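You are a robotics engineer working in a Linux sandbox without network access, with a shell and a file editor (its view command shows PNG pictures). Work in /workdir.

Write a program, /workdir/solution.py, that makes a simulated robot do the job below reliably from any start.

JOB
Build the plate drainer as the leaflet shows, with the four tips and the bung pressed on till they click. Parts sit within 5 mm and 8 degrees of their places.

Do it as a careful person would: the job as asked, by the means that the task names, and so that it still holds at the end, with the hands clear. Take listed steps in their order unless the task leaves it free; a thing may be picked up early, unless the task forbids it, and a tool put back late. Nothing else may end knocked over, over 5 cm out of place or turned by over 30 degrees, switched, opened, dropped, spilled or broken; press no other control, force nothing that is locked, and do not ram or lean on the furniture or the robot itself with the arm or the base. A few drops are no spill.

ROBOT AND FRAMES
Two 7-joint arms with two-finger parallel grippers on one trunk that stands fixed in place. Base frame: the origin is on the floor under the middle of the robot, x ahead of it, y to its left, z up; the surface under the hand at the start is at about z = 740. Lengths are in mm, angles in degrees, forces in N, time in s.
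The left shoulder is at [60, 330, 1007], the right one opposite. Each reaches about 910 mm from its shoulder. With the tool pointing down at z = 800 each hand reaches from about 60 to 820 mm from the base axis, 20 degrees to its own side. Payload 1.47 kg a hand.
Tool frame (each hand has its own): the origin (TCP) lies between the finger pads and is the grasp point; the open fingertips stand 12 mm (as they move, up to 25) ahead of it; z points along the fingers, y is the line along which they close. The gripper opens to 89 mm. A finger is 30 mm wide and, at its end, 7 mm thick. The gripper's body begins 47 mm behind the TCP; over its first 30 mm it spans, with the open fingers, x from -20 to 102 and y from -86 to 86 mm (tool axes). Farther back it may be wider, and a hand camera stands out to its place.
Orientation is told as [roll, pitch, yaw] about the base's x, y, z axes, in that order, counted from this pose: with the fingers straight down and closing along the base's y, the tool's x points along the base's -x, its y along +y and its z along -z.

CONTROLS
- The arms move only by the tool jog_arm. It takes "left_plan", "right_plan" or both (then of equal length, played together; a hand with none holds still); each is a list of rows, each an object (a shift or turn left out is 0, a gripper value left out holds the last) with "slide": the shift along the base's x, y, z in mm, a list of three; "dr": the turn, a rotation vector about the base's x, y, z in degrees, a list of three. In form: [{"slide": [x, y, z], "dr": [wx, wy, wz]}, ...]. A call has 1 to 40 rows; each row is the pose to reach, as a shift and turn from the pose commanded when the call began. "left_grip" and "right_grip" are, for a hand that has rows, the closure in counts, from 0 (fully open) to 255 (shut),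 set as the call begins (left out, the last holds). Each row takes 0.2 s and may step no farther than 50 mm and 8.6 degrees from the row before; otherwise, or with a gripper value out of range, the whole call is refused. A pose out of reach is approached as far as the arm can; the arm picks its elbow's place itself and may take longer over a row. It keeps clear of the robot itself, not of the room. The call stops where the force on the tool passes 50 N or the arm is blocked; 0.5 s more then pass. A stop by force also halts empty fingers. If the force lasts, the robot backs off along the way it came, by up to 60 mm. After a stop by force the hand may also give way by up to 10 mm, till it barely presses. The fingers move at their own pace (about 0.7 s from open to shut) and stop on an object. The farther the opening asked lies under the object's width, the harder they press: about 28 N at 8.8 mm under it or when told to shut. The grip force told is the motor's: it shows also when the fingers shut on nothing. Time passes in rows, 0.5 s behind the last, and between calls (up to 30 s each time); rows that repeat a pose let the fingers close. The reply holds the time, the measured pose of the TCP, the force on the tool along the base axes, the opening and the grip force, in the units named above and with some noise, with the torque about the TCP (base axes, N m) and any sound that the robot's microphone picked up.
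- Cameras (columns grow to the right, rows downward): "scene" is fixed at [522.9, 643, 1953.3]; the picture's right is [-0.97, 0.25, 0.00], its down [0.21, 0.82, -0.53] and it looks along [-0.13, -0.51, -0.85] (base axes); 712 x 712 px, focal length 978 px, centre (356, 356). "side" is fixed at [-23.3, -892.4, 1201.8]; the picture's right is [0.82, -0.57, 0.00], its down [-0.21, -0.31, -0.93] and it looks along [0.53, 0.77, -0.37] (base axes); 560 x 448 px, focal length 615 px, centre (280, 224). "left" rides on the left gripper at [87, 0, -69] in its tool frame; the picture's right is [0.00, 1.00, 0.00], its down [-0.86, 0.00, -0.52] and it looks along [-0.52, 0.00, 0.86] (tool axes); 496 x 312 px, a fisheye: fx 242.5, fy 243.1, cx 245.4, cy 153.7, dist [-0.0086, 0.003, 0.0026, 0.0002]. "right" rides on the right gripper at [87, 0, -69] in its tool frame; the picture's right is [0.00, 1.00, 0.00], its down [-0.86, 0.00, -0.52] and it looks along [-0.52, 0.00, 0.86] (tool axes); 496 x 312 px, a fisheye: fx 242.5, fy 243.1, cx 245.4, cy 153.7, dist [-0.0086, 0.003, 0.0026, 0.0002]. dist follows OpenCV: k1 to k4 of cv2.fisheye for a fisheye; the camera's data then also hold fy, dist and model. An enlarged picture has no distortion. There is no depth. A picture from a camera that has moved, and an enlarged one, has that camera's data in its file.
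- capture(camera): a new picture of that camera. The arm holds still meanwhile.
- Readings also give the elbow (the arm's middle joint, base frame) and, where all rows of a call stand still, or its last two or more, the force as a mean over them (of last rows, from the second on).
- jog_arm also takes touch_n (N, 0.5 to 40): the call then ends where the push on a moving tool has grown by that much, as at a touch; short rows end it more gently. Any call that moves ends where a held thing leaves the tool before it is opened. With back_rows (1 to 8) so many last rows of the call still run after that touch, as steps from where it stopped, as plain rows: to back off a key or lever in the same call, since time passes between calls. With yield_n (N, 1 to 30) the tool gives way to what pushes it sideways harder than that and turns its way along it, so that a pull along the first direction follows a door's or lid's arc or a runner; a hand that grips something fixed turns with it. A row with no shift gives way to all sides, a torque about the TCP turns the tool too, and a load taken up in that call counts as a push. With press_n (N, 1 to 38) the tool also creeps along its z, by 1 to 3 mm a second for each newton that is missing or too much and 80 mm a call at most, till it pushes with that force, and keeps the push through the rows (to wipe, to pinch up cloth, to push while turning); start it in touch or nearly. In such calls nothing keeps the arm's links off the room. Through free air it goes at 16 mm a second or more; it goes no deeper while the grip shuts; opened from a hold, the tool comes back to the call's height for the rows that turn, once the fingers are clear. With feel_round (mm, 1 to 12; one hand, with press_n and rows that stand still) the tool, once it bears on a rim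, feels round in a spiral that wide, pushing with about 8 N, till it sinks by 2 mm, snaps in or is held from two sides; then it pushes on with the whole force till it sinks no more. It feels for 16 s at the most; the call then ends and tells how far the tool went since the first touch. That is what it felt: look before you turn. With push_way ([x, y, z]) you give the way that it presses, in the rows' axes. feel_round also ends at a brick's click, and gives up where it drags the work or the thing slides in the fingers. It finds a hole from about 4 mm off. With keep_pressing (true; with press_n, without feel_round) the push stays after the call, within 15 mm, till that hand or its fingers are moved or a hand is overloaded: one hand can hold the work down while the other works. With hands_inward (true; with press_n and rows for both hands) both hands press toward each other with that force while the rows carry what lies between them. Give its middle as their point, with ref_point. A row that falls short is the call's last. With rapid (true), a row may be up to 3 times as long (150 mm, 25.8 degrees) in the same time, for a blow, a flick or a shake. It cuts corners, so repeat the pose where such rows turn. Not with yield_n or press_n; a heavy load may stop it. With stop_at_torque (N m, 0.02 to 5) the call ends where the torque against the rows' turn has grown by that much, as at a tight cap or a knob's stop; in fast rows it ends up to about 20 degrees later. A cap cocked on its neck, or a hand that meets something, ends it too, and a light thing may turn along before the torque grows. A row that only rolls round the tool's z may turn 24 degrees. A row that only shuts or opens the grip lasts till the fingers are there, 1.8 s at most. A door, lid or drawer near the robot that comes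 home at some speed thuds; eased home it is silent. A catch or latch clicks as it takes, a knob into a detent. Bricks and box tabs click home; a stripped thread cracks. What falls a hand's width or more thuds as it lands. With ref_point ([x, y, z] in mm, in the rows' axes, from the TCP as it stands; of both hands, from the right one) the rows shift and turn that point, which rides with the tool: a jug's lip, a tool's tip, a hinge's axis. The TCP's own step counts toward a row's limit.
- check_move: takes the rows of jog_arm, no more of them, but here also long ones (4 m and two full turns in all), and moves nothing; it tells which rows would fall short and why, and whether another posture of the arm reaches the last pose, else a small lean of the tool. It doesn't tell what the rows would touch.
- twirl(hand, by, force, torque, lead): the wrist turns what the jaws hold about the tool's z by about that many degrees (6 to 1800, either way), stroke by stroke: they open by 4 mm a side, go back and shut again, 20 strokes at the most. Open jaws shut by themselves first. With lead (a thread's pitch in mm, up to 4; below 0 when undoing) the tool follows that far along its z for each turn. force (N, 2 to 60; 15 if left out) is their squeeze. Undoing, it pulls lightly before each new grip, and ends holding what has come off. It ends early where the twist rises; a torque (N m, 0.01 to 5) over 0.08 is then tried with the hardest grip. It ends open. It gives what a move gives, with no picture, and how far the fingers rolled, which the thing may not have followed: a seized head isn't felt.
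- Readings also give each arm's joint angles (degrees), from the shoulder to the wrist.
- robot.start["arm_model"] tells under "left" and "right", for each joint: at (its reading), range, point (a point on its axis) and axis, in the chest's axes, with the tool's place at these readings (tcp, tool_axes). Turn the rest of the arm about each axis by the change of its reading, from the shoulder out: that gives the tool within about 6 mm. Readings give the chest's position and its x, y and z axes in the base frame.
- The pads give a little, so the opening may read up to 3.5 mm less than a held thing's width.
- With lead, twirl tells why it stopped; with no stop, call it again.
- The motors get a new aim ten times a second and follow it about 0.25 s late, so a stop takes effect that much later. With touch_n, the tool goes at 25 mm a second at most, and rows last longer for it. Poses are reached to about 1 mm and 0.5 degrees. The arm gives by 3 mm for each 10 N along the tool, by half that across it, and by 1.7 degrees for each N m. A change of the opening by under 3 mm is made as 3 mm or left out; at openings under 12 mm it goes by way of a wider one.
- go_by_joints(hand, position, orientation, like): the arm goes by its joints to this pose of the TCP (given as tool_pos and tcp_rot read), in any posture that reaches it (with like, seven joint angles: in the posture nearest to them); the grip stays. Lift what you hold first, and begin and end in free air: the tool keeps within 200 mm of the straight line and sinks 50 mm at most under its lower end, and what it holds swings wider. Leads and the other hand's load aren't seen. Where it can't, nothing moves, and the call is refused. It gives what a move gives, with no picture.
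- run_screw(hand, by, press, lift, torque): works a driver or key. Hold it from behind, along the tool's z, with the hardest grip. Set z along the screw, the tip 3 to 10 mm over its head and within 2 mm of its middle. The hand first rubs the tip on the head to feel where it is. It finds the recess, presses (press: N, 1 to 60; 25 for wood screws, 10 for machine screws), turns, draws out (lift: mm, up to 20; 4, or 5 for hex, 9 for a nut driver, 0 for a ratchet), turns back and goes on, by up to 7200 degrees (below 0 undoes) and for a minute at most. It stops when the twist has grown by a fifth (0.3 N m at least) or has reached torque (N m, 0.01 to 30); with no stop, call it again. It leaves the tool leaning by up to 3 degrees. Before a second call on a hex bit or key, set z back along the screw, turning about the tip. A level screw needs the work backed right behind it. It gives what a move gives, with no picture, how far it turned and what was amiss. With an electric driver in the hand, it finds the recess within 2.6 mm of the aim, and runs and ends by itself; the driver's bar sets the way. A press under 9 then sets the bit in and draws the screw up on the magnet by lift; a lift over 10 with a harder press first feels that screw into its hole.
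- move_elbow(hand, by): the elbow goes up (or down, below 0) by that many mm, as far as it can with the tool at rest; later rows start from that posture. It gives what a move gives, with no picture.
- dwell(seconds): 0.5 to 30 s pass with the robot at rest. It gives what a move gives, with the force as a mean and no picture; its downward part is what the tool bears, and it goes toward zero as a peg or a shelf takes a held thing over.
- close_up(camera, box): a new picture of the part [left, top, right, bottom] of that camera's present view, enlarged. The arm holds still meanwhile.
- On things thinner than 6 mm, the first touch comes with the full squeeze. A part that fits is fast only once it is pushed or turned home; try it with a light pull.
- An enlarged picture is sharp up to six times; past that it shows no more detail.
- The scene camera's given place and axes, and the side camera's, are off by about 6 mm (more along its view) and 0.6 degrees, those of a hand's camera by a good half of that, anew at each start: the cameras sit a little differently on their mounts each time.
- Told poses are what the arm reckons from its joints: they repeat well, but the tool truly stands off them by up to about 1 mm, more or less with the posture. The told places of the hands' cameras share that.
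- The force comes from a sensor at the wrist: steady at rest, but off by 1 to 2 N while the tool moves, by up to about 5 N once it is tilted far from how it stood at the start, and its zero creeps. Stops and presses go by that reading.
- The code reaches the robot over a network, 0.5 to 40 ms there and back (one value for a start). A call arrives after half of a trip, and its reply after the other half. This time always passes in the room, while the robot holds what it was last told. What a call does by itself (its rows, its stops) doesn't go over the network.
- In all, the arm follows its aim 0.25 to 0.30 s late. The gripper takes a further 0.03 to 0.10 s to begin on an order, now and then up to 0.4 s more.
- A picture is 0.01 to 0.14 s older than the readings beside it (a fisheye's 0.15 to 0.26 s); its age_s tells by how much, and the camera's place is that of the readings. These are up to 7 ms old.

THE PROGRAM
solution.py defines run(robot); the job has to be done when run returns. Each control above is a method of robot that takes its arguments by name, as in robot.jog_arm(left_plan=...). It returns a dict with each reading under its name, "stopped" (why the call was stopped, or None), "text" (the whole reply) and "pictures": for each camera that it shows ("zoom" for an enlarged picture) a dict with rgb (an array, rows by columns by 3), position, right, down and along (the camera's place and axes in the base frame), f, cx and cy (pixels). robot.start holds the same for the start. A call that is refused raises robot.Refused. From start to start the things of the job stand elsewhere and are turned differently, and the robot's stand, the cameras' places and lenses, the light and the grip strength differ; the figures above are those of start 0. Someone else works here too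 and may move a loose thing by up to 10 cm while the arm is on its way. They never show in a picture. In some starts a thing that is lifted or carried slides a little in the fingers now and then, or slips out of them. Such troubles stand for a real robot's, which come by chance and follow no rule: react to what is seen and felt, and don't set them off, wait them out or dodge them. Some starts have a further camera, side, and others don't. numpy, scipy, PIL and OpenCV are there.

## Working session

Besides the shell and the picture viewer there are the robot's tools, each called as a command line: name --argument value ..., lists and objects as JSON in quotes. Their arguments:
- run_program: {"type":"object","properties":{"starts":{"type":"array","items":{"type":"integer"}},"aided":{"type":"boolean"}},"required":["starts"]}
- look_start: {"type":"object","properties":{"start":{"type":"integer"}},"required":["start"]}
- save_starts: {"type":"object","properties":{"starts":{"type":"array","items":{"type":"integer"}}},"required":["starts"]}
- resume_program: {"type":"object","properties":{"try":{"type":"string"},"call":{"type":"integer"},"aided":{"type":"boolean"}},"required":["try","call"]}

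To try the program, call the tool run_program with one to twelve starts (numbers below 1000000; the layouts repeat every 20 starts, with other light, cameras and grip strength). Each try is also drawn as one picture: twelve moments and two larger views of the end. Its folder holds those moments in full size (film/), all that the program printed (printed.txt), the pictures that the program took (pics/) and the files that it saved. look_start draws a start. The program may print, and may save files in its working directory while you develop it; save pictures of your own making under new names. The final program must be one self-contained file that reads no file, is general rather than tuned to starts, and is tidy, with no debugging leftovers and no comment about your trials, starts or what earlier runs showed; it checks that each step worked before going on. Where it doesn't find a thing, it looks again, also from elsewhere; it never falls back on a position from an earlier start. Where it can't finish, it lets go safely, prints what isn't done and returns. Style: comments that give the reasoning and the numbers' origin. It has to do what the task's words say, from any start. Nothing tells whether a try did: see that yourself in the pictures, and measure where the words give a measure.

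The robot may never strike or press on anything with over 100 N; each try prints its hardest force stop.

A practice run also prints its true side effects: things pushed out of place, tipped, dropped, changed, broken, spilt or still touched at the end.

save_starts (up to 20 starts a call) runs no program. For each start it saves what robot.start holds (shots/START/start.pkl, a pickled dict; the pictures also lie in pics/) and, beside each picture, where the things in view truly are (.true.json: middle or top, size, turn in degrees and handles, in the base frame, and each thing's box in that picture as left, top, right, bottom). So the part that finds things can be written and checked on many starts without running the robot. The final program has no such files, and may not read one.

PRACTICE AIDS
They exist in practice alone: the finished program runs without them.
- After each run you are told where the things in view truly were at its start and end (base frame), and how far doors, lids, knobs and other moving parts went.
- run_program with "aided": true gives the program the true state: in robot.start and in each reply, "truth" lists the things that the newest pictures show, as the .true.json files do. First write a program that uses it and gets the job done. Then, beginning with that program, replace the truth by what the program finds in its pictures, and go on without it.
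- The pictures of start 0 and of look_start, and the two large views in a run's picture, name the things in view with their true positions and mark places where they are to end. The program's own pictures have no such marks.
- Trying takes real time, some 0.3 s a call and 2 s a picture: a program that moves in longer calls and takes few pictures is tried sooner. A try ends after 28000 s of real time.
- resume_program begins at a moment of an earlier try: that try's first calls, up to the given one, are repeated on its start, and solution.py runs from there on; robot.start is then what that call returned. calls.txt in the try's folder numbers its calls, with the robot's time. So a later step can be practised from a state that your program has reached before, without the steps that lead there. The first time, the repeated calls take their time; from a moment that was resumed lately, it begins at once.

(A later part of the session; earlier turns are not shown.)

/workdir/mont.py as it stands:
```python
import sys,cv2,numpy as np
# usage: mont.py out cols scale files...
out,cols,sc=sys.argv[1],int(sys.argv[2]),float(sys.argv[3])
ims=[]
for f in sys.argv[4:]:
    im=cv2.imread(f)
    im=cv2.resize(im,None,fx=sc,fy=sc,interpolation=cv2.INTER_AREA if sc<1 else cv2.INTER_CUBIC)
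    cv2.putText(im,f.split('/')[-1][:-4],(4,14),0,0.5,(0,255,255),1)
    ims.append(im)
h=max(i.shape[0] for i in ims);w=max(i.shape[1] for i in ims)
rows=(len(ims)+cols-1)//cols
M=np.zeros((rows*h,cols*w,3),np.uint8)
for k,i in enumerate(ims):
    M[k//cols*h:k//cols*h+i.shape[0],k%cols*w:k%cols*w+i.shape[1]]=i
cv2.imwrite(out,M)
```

```bash
cd /workdir; D=runs/004_start4; ls $D | grep ^x | tr '\n' ' '; python3 mont.py tmp/a.png 4 0.9 $D/x*_rail0.png $D/x*_railend[01].png $D/x*_bung[01].png $D/x*_div[01].png $D/x*_prong[01].png $D/x*_ptop0.png $D/x*_holder[01].png $D/x*_hoopn0.png $D/x*_tip0.png $D/x*_grip0_170.png $D/x*_grip1_170.png
```

```text
x001_Bv0.png x002_base0.png x003_base0.png x004_base0.png x005_base0.png x006_Bv1.png x007_base1.png x008_base1.png x009_base1.png x010_base1.png x011_Bv2.png x012_base2.png x013_base2.png x014_base2.png x015_base2.png x016_Bv3.png x017_base3.png x018_base3.png x019_base3.png x020_base3.png x021_Bv4.png x022_base4.png x023_base4.png x024_base4.png x025_base4.png x026_Bv5.png x027_base5.png x028_base5.png x029_base5.png x030_base5.png x031_railv0.png x032_rail0.png x033_railend0.png x034_bung0.png x035_railv1.png x036_rail1.png x037_railend1.png x038_bung1.png x039_railv2.png x040_rail2.png x041_railend2.png x042_bung2.png x043_divv0.png x044_div0.png x045_divv1.png x046_div1.png x047_divv2.png x048_div2.png x049_prongv0.png x050_prong0.png x051_ptop0.png x052_prongv1.png x053_prong1.png x054_ptop1.png x055_prongv2.png x056_prong2.png x057_ptop2.png x058_holderv0.png x059_holder0.png x060_holderv1.png x061_holder1.png x062_holderv2.png x063_holder2.png x064_hoopv0.png x065_hoop0.png x066_hoopn0.png x067_hoopv1.png x068_hoop1.png x069_hoopn1.png x070_hoopv2.png x071_hoop2.png x072_hoopn2.png x073_tipv0.png x074_tip0.png x075_tipv1.png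 x076_tip1.png x077_tipv2.png x078_tip2.png x079_LBv0.png x080_Lbase0.png x081_Lbase0.png x082_Lbase0.png x083_Lbase0.png x084_LBv1.png x085_Lbase1.png x086_Lbase1.png x087_Lbase1.png x088_Lbase1.png x089_LBv2.png x090_Lbase2.png x091_Lbase2.png x092_Lbase2.png x093_Lbase2.png x094_LBv3.png x095_Lbase3.png x096_Lbase3.png x097_Lbase3.png x098_Lbase3.png x099_grip0_0.png x100_grip0_170.png x101_grip0_255.png x102_gripv0.png x103_grip1_0.png x104_grip1_170.png x105_grip1_255.png x106_gripv1.png x107_scene.png xlog.pkl 
```

View /workdir/tmp/a.png

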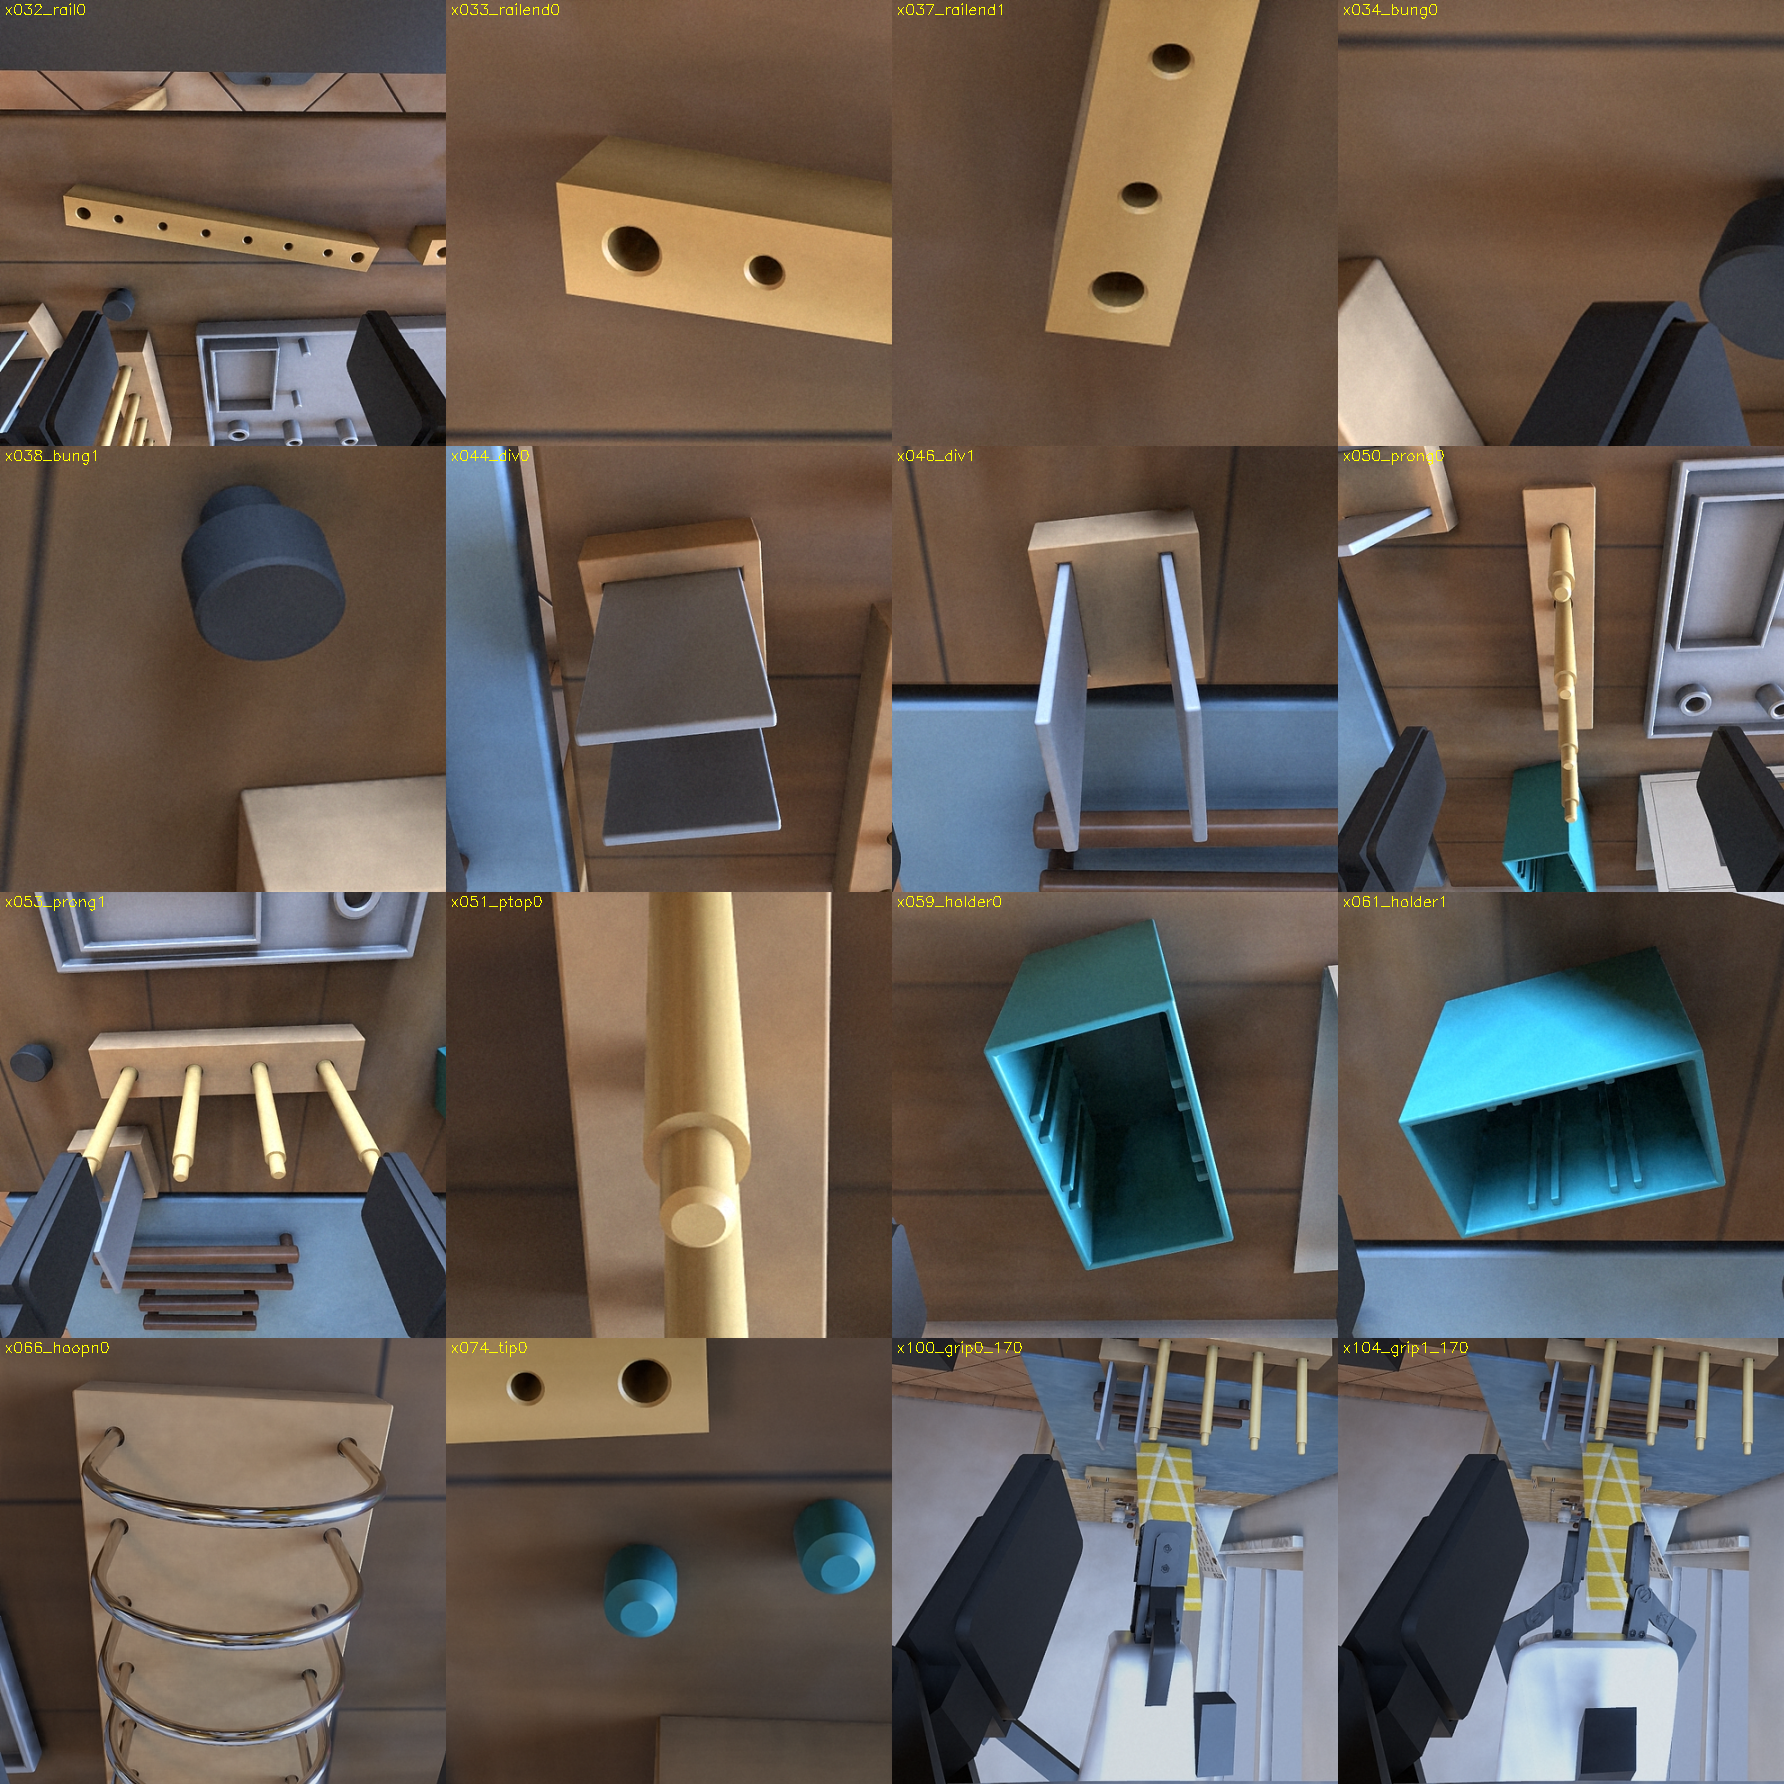

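```bash
cd /workdir; cat > dev/geo0.py <<'EOF'
import numpy as np, cv2, pickle
from scipy.spatial.transform import Rotation as Rot
from scipy.optimize import least_squares
def load(d):
    L = pickle.load(open(d + '/xlog.pkl', 'rb'))
    for e in L:
        e['rgb'] = cv2.imread(d + '/' + e['file'])[:, :, ::-1].copy()
    return L
def cam(e, cal=None):
    A = np.array([e['right'], e['down'], e['along']], float); C = np.array(e['position'], float)
    if cal is not None:
        C = C + A.T @ cal[:3]; A = Rot.from_rotvec(cal[3:6], degrees=True).as_matrix() @ A
    return C, A
def proj(e, P, cal=None):
    C, A = cam(e, cal)
    q = (np.asarray(P, float) - C) @ A.T
    if 'dist' in e:
        r = np.hypot(q[..., 0], q[..., 1]); th = np.arctan2(r, q[..., 2]); k = e['dist']
        s = th * (1 + k[0]*th**2 + k[1]*th**4 + k[2]*th**6 + k[3]*th**8) / np.maximum(r, 1e-9)
        return np.stack([e['cx'] + e['f']*s*q[..., 0], e['cy'] + e['fy']*s*q[..., 1]], -1)
    return np.stack([e['cx'] + e['f']*q[..., 0]/q[..., 2], e['cy'] + e['f']*q[..., 1]/q[..., 2]], -1)
def ortho(e, o, ax, ay, ur, vr, res, cal=None):
    u, v = np.meshgrid(np.arange(ur[0], ur[1], res), np.arange(vr[1], vr[0], -res))
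    P = np.array(o) + u[..., None] * np.array(ax) + v[..., None] * np.array(ay)
    p = proj(e, P, cal).astype(np.float32) - 0.5
    return cv2.remap(e['rgb'], p[..., 0], p[..., 1], cv2.INTER_LINEAR)
def grid(im, ur, vr, res, step=10):
    im = np.ascontiguousarray(im)
    for u in np.arange(np.ceil(ur[0]/step)*step, ur[1], step):
        c = int(round((u - ur[0]) / res)); im[:, c] = (0.75*im[:, c] + 0.25*np.array([255,0,0])); 
        if u % (2*step) == 0: cv2.putText(im, '%d' % u, (c+1, 12), 0, 0.4, (255, 255, 0), 1)
    for v in np.arange(np.ceil(vr[0]/step)*step+step, vr[1], step):
        c = int(round((vr[1] - v) / res)); im[c] = (0.75*im[c] + 0.25*np.array([255,0,0]))
        if v % (2*step) == 0: cv2.putText(im, '%d' % v, (1, c-1), 0, 0.4, (255, 255, 0), 1)
    return im
EOF
cat > tmp/t1.py <<'EOF'
import sys; sys.path.insert(0,'dev')
from geo0 import *
L=load('runs/004_start4')
a=np.radians(-87);ex=[np.cos(a),np.sin(a),0];ey=[-np.sin(a),np.cos(a),0]
out=[]
for tag in('base0','base2'):
    M=None
    for e in L:
        if e['tag']==tag:
            im=ortho(e,[468,17,762],ex,ey,(-180,180),(-120,120),0.3)
            M=im if M is None else np.where((im.sum(2)>0)[...,None],im,M)
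    out.append(grid(M,(-180,180),(-120,120),0.3))
cv2.imwrite('tmp/a.png',np.vstack(out)[:,:,::-1])
EOF
python3 tmp/t1.py
```

```text
(no output)
```

View /workdir/tmp/a.png

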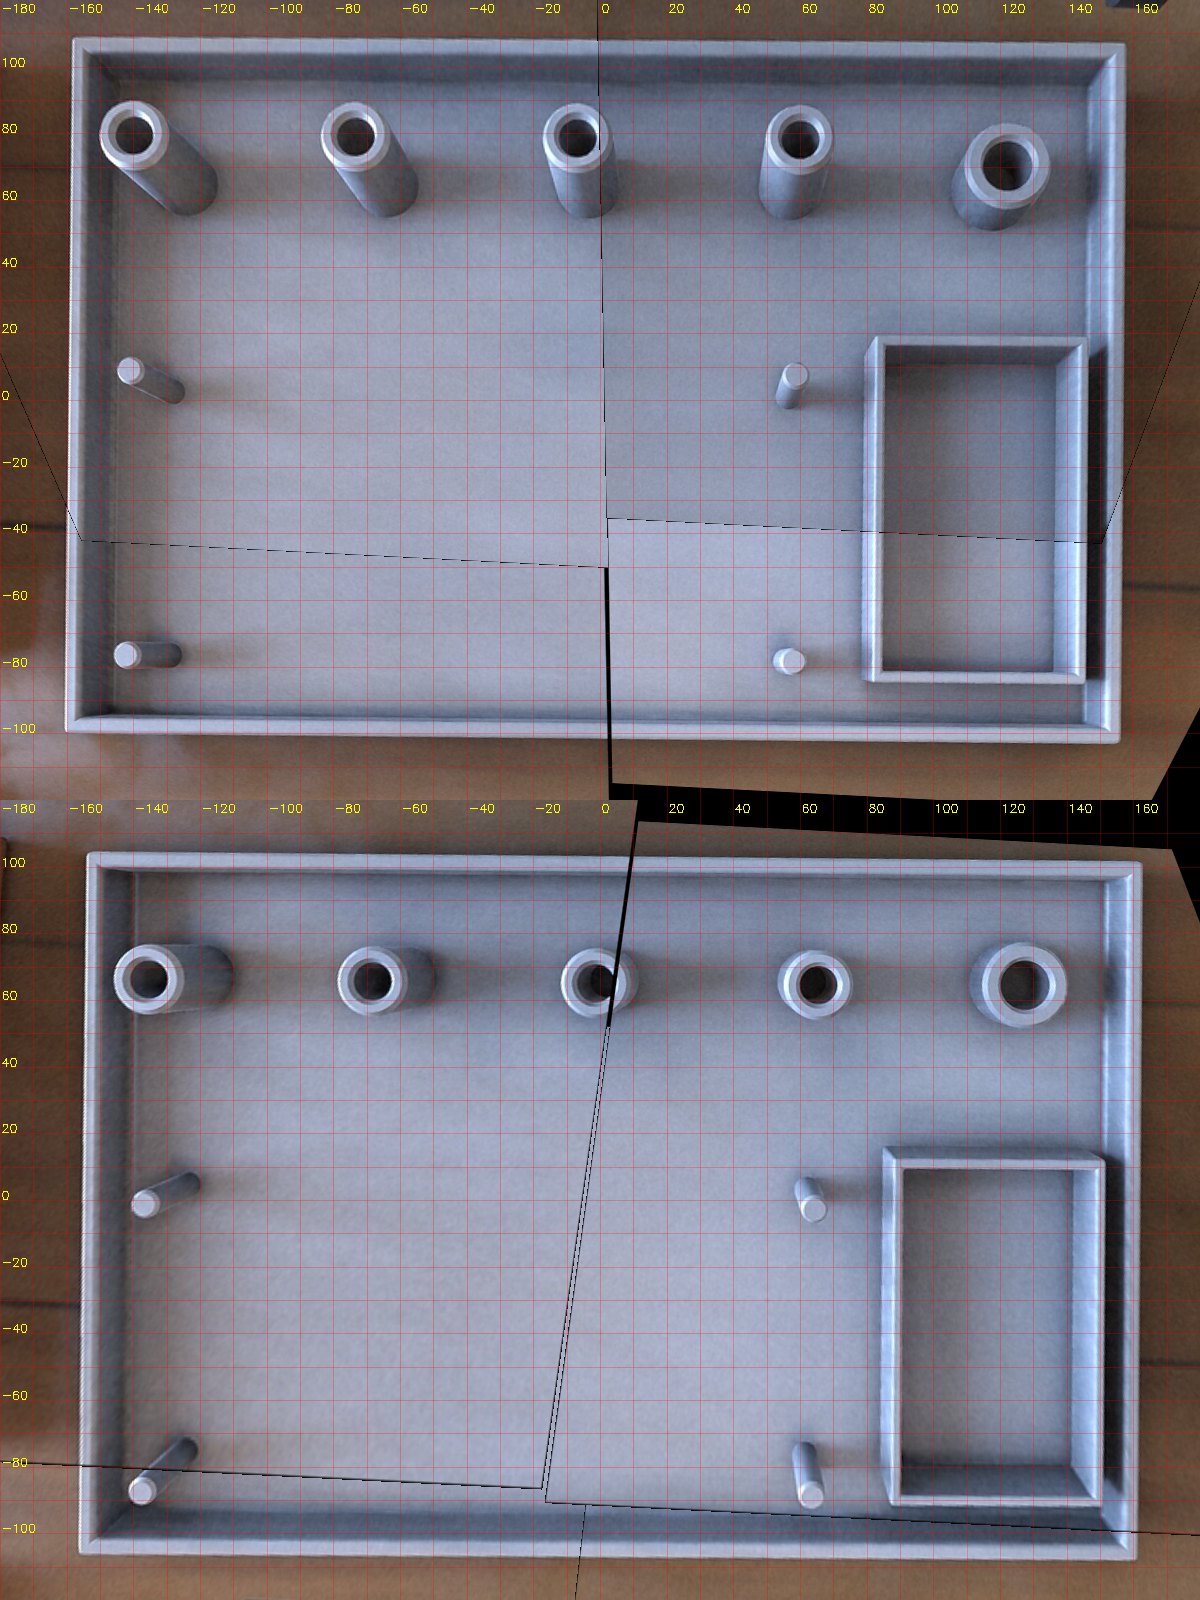

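```bash
cd /workdir; cat > dev/geo1.py <<'EOF'
"""Offline measuring tool: parametric wire models fitted to many pictures."""
from geo0 import *
from scipy.ndimage import map_coordinates
class Sh:
    def __init__(s): s.P=[]; s.T=[]; s.r=[]; s.g=[]; s.boxes=[]; s.cyls=[]
    def add(s,P,T,r=0.,g=''):
        P=np.asarray(P,float); s.P.append(P); s.T.append(np.broadcast_to(T,P.shape).astype(float)); s.r.append(np.broadcast_to(r,len(P)).astype(float)); s.g+= [g]*len(P)
    def line(s,a,b,n,g='',r=0.):
        a=np.array(a,float);b=np.array(b,float);t=(np.arange(n)+.5)/n
        s.add(a+t[:,None]*(b-a),(b-a)/np.linalg.norm(b-a),r,g)
    def ring(s,c,r,n=24,g=''):
        t=(np.arange(n)+.5)/n*2*np.pi
        s.add(np.array(c)+r*np.c_[np.cos(t),np.sin(t),0*t],np.c_[-np.sin(t),np.cos(t),0*t],0.,g)
    def rod(s,c,r,z0,z1,n=6,g=''):
        for k in(1,-1): s.line([c[0],c[1],z0],[c[0],c[1],z1],n,g,k*r)
        s.cyls.append((c[0],c[1],r,z0,z1))
    def rect(s,x0,x1,y0,y1,z,nx,ny,g=''):
        s.line([x0,y0,z],[x1,y0,z],nx,g);s.line([x0,y1,z],[x1,y1,z],nx,g);s.line([x0,y0,z],[x0,y1,z],ny,g);s.line([x1,y0,z],[x1,y1,z],ny,g)
    def box(s,x0,x1,y0,y1,z0,z1): s.boxes.append((x0,x1,y0,y1,z0,z1))
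    def done(s):
        s.P=np.vstack(s.P);s.T=np.vstack(s.T);s.r=np.concatenate(s.r);s.g=np.array(s.g);return s
    def pts(s,C):
        n=np.cross(s.T,C-s.P);n/=np.linalg.norm(n,axis=1)[:,None]+1e-9
        return s.P+s.r[:,None]*n
    def hidden(s,P,C,eps=.15):
        D=C-P;hid=np.zeros(len(P),bool);D=np.where(abs(D)<1e-9,1e-9,D)
        for b in s.boxes:
            lo=(np.array(b[0::2])+eps-P)/D;hi=(np.array(b[1::2])-eps-P)/D
            hid|=np.maximum(np.minimum(lo,hi).max(1),0)<np.minimum(np.maximum(lo,hi).min(1),1)
        for x,y,r,z0,z1 in s.cyls:
            o=P[:,:2]-[x,y];a=(D[:,:2]**2).sum(1);b=(o*D[:,:2]).sum(1);q=b*b-a*((o*o).sum(1)-(r-eps)**2)
            w=np.sqrt(np.maximum(q,0));t0=(z0+eps-P[:,2])/D[:,2];t1=(z1-eps-P[:,2])/D[:,2]
            hid|=(q>0)&(np.maximum(np.maximum((-b-w)/a,np.minimum(t0,t1)),0)<np.minimum((-b+w)/a,np.maximum(t0,t1)))
        return hid
def prep(e):
    if 'im' not in e:
        f=cv2.GaussianBlur(e['rgb'].astype(np.float32),(0,0),.8)
        e['im']=np.dstack([f.mean(2),(f[...,0]-f[...,2])*.8,f[...,1]-(f[...,0]+f[...,2])/2])
    return e['im']
def match(e,p,n,L):
    im=prep(e);t=np.c_[-n[:,1],n[:,0]];d=np.arange(-L-1,L+1.01,.5)
    pr=0
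    for k in(-1.2,0,1.2):
        q=(p[:,None]+d[None,:,None]*n[:,None]+k*t[:,None]-.5).astype(np.float32)
        pr=pr+cv2.remap(im,q[...,0],q[...,1],cv2.INTER_LINEAR,borderMode=cv2.BORDER_REPLICATE)/3
    g=np.linalg.norm(pr[:,2:]-pr[:,:-2],axis=2);d=d[1:-1]
    pk=(g[:,1:-1]>=g[:,:-2])&(g[:,1:-1]>g[:,2:])
    sc=np.where(pk,np.sqrt(g[:,1:-1])*np.exp(-.5*(d[1:-1]/(.7*L))**2),0)
    i=sc.argmax(1)+1;k=np.arange(len(p));a,b,c=g[k,i-1],g[k,i],g[k,i+1]
    off=d[i]+.5*np.clip(.5*(a-c)/np.minimum(a-2*b+c,-1e-6),-.5,.5)
    return off,np.where(sc.max(1)>0,b,0)
def fit(views,build,x0,sig,cams,sched=(12,8,5,3,2,2),verbose=True,occl=None):
    """x0,sig: dicts; build(x)->(Sh,R,t); cams(x,e)->cal"""
    keys=[k for k in x0 if sig.get(k,0)>0];x=dict(x0)
    S=np.array([sig[k] for k in keys]);X0=np.array([x0[k] for k in keys]);X=X0.copy()
    def mk(X): return dict(x0,**dict(zip(keys,X)))
    for L in sched:
        x=mk(X);sh,R,t=build(x);M=[]
        for e in views:
            cal=cams(x,e);C,A=cam(e,cal);Cl=R.T@(C-t);Pl=sh.pts(Cl);P=Pl@R.T+t
            p=proj(e,P,cal);tt=proj(e,P+.1*sh.T@R.T,cal)-p;ln=np.linalg.norm(tt,axis=1);tt/=ln[:,None]+1e-9;n=np.c_[-tt[:,1],tt[:,0]]
            H,W=e['rgb'].shape[:2]
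            ok=~sh.hidden(Pl,Cl)&(p>4).all(1)&(p[:,0]<W-4)&(p[:,1]<H-4)&((P-C)@A[2]>0)&(ln/.1*np.linalg.norm(P-C,axis=1)/e['f']>.25)
            if 'tool' in e:
                tp,tR=e['tool'];F=Sh();o=e['opening']/2
                for s_ in(1,-1):
                    F.box(-18,18,*sorted([s_*(o-3),s_*(o+10)]),-20,27 if o<40 else 16);F.box(-18,18,*sorted([s_*(o-3),s_*(o+45)]),-60,8)
                ok&=~F.hidden((P-tp)@tR,(C-tp)@tR)
            if occl is not None: ok&=~occl(x,P,C)
            i=np.flatnonzero(ok)
            if not len(i): M.append(None);continue
            off,g=match(e,p[i],n[i],L);k=g>2.5;i=i[k]
            M.append((i,p[i]+off[k,None]*n[i],n[i],np.minimum(g[k]/10,1)))
        def res(X):
            x=mk(X);sh,R,t=build(x);out=[]
            for e,m in zip(views,M):
                if m is None: continue
                cal=cams(x,e);C,A=cam(e,cal);P=sh.pts(R.T@(C-t))[m[0]]@R.T+t
                out.append(((proj(e,P,cal)-m[1])*m[2]).sum(1))
            return np.concatenate(out)
        w0=np.concatenate([m[3] for m in M if m is not None])
        r=res(X);J=np.array([(res(X+1e-3*np.eye(len(X))[k])-r)/1e-3 for k in range(len(X))]).T
        dx=np.zeros(len(X))
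        for it in range(8):
            rr=r+J@dx;w=w0/(1+(rr/max(L/4,.5))**2)/4
            Hh=J.T@(w[:,None]*J)+np.diag(1/S**2)
            dx=-np.linalg.solve(Hh,J.T@(w*r)+(X-X0)/S**2)
        X=X+dx
    x=mk(X);rr=r+J@dx;sd=dict(zip(keys,np.sqrt(np.diag(np.linalg.inv(Hh)))))
    if verbose:
        print('n',len(rr),'median |r| px %.2f'%np.median(abs(rr)))
        print(', '.join('%s=%.2f(%.2f)'%(k,x[k],sd[k]) for k in keys if not k.startswith('_')))
        G=np.concatenate([sh.g[m[0]] for m in M if m is not None])
        print({str(g):(int((G==g).sum()),round(float(np.median(abs(rr[G==g]))),2)) for g in np.unique(G)})
    return x,M
def draw(e,sh,R,t,cal,sc=2):
    C,A=cam(e,cal);Cl=R.T@(C-t);Pl=sh.pts(Cl);p=proj(e,Pl@R.T+t,cal)[~sh.hidden(Pl,Cl)]
    im=cv2.resize(e['rgb'],None,fx=sc,fy=sc,interpolation=cv2.INTER_CUBIC)[:,:,::-1].copy()
    for q in p:
        if abs(q).max()<5000: cv2.circle(im,(int((q[0]*sc-.5)*16),int((q[1]*sc-.5)*16)),16,(0,0,255),-1,cv2.LINE_AA,4)
    return im
def Rz(a): return Rot.from_euler('z',a,degrees=True).as_matrix()
EOF
cat > tmp/t2.py <<'EOF'
import sys; sys.path.insert(0,'dev')
from geo1 import *
L=load('runs/004_start4')
V=[e for e in L if e['tag'].startswith('base')]
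def build(x):
    s=Sh();a,b,h,w=x['a'],x['b'],x['h'],x['w']
    s.rect(-a,a,-b,b,h,60,40,'rim');s.rect(-a+w,a-w,-b+w,b-w,h,60,40,'rimin');s.rect(-a,a,-b,b,0,60,40,'foot')
    s.box(-a,a,-b,b,0,x['fl']);s.box(-a,-a+w,-b,b,0,h);s.box(a-w,a,-b,b,0,h);s.box(-a,a,-b,-b+w,0,h);s.box(-a,a,b-w,b,0,h)
    for k in range(4):
        c=(x['s%d'%k],x['sv']);s.ring([*c,x['sh']-x['sc']],x['sr'],24,'shole');s.rod(c,x['sR'],x['fl'],x['sh']-1,5,'srod');s.ring([*c,x['sh']-1],x['sR'],24,'stop');s.ring([*c,x['fl']],x['sR'],24,'sfoot')
        s.cyls[-1]=(c[0],c[1],x['sR'],x['fl'],x['sh']-1.01)
    c=(x['du'],x['dv']);s.ring([*c,x['dh']-1],x['dr'],24,'dhole');s.rod(c,x['dR'],x['fl'],x['dh']-1,4,'drod');s.ring([*c,x['dh']-1],x['dR'],24,'dtop');s.ring([*c,x['fl']],x['dR'],24,'dfoot')
    for u in('pu0','pu1'):
        for v in('pv0','pv1'):
            c=(x[u],x[v]);s.rod(c,x['pr'],x['fl'],x['ph']-.8,6,'peg');s.ring([*c,x['ph']],x['pt'],16,'pegtop')
    u0,u1,v0,v1,kh,kw=[x[k] for k in('ku0','ku1','kv0','kv1','kh','kw')]
    s.rect(u0,u1,v0,v1,kh,16,24,'pin');s.rect(u0-kw,u1+kw,v0-kw,v1+kw,kh,16,24,'pout')
    s.box(u0-kw,u0,v0-kw,v1+kw,0,kh);s.box(u1,u1+kw,v0-kw,v1+kw,0,kh);s.box(u0,u1,v0-kw,v0,0,kh);s.box(u0,u1,v1,v1+kw,0,kh)
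    return s.done(),Rz(x['yaw']),np.array([x['x'],x['y'],x['z']])
x0=dict(x=468,y=17,z=740,yaw=-87.5,a=160,b=106,h=18,w=4,fl=5,s0=-135,s1=-70,s2=-5,s3=60,sv=70,sh=29,sc=1,sr=5.6,sR=10,du=122,dv=68,dh=21,dr=7.2,dR=12.5,pu0=-140,pu1=60,pv0=-82,pv1=3,pr=4,ph=23,pt=3.3,ku0=88,ku1=146,kv0=-88,kv1=12,kh=18,kw=3)
sig={k:3 for k in x0};sig['sc']=0;sig['z']=1;sig['a']=sig['b']=.3
for k in range(6): x0['c%d'%k]=0;sig['c%d'%k]=4 if k<3 else .5
for v in range(6):
    for k in range(6): x0['_%d_%d'%(v,k)]=0;sig['_%d_%d'%(v,k)]=.4 if k<3 else .04
def cams(x,e): return np.array([x['c%d'%k]+x['_%s_%d'%(e['tag'][-1],k)] for k in range(6)])
s1={k:(v if k[0]=='c' or k in('x','y','yaw') else 0) for k,v in sig.items()}
x,M=fit(V,build,x0,s1,cams,sched=(22,18,14,10,8,6))
x,M=fit(V,build,x,sig,cams,sched=(8,6,5,4,3,2,2))
for v in range(6): print([round(x['_%d_%d'%(v,k)],2) for k in range(6)])
pickle.dump(x,open('tmp/basefit.pkl','wb'))
ims=[draw(e,*build(x),cams(x,e),1.5) for e in (V[1],V[2],V[3],V[19])]
cv2.imwrite('tmp/a.png',np.vstack([np.hstack(ims[:2]),np.hstack(ims[2:])]))
EOF
time python3 tmp/t2.py
```

```text
n 8470 median |r| px 1.21
x=468.54(0.03), y=15.90(0.02), yaw=-87.41(0.05), c0=-4.32(0.12), c1=-4.24(0.09), c2=-0.67(0.03), c3=0.05(0.02), c4=-0.34(0.03), c5=-0.12(0.04)
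{'dfoot': (128, 1.82), 'dhole': (216, 1.19), 'drod': (75, 1.51), 'dtop': (217, 1.31), 'foot': (50, 0.92), 'peg': (398, 1.12), 'pegtop': (587, 1.3), 'pin': (836, 1.78), 'pout': (801, 1.33), 'rim': (1311, 0.67), 'rimin': (1359, 1.24), 'sfoot': (469, 1.21), 'shole': (846, 1.3), 'srod': (345, 1.43), 'stop': (832, 1.69)}
n 8338 median |r| px 0.28
x=469.00(0.23), y=16.40(0.22), z=740.57(0.74), yaw=-87.49(0.12), a=160.01(0.23), b=106.00(0.16), h=15.63(0.50), w=4.58(0.04), fl=5.21(0.52), s0=-132.77(0.22), s1=-68.62(0.13), s2=-4.58(0.08), s3=59.47(0.12), sv=67.90(0.12), sh=28.07(0.51), sr=5.92(0.05), sR=9.48(0.04), du=124.29(0.21), dv=68.14(0.14), dh=17.07(0.52), dr=7.43(0.07), dR=12.97(0.07), pu0=-136.27(0.22), pu1=60.24(0.12), pv0=-82.12(0.15), pv1=2.05(0.06), pr=4.01(0.05), ph=22.43(0.50), pt=3.20(0.04), ku0=87.10(0.15), ku1=146.02(0.24), kv0=-87.92(0.16), kv1=13.13(0.08), kh=18.13(0.51), kw=2.05(0.06), c0=-3.85(0.30), c1=-4.39(0.45), c2=1.28(0.76), c3=-0.07(0.03), c4=-0.23(0.07), c5=-0.12(0.10)
{'dfoot': (130, 0.29), 'dhole': (216, 0.14), 'drod': (74, 0.4), 'dtop': (214, 0.16), 'foot': (50, 0.23), 'peg': (403, 0.34), 'pegtop': (615, 0.2), 'pin': (835, 0.16), 'pout': (736, 0.24), 'rim': (1315, 0.18), 'rimin': (1355, 0.27), 'sfoot': (414, 0.6), 'shole': (837, 0.65), 'srod': (307, 0.35), 'stop': (837, 0.62)}
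[np.float64(-0.07), np.float64(0.04), np.float64(0.18), np.float64(0.03), np.float64(0.01), np.float64(0.03)]
[np.float64(-0.05), np.float64(0.09), np.float64(-0.1), np.float64(-0.01), np.float64(0.0), np.float64(-0.02)]
[np.float64(0.08), np.float64(-0.08), np.float64(0.27), np.float64(-0.02), np.float64(0.02), np.float64(0.01)]
[np.float64(0.02), np.float64(0.17), np.float64(0.05), np.float64(-0.0), np.float64(-0.02), np.float64(-0.0)]
[np.float64(0.0), np.float64(-0.16), np.float64(-0.28), np.float64(0.02), np.float64(-0.01), np.float64(0.0)]
[np.float64(0.02), np.float64(-0.06), np.float64(-0.1), np.float64(-0.01), np.float64(-0.0), np.float64(-0.02)]
real	0m6.853s
user	0m7.295s
sys	0m0.285s
```

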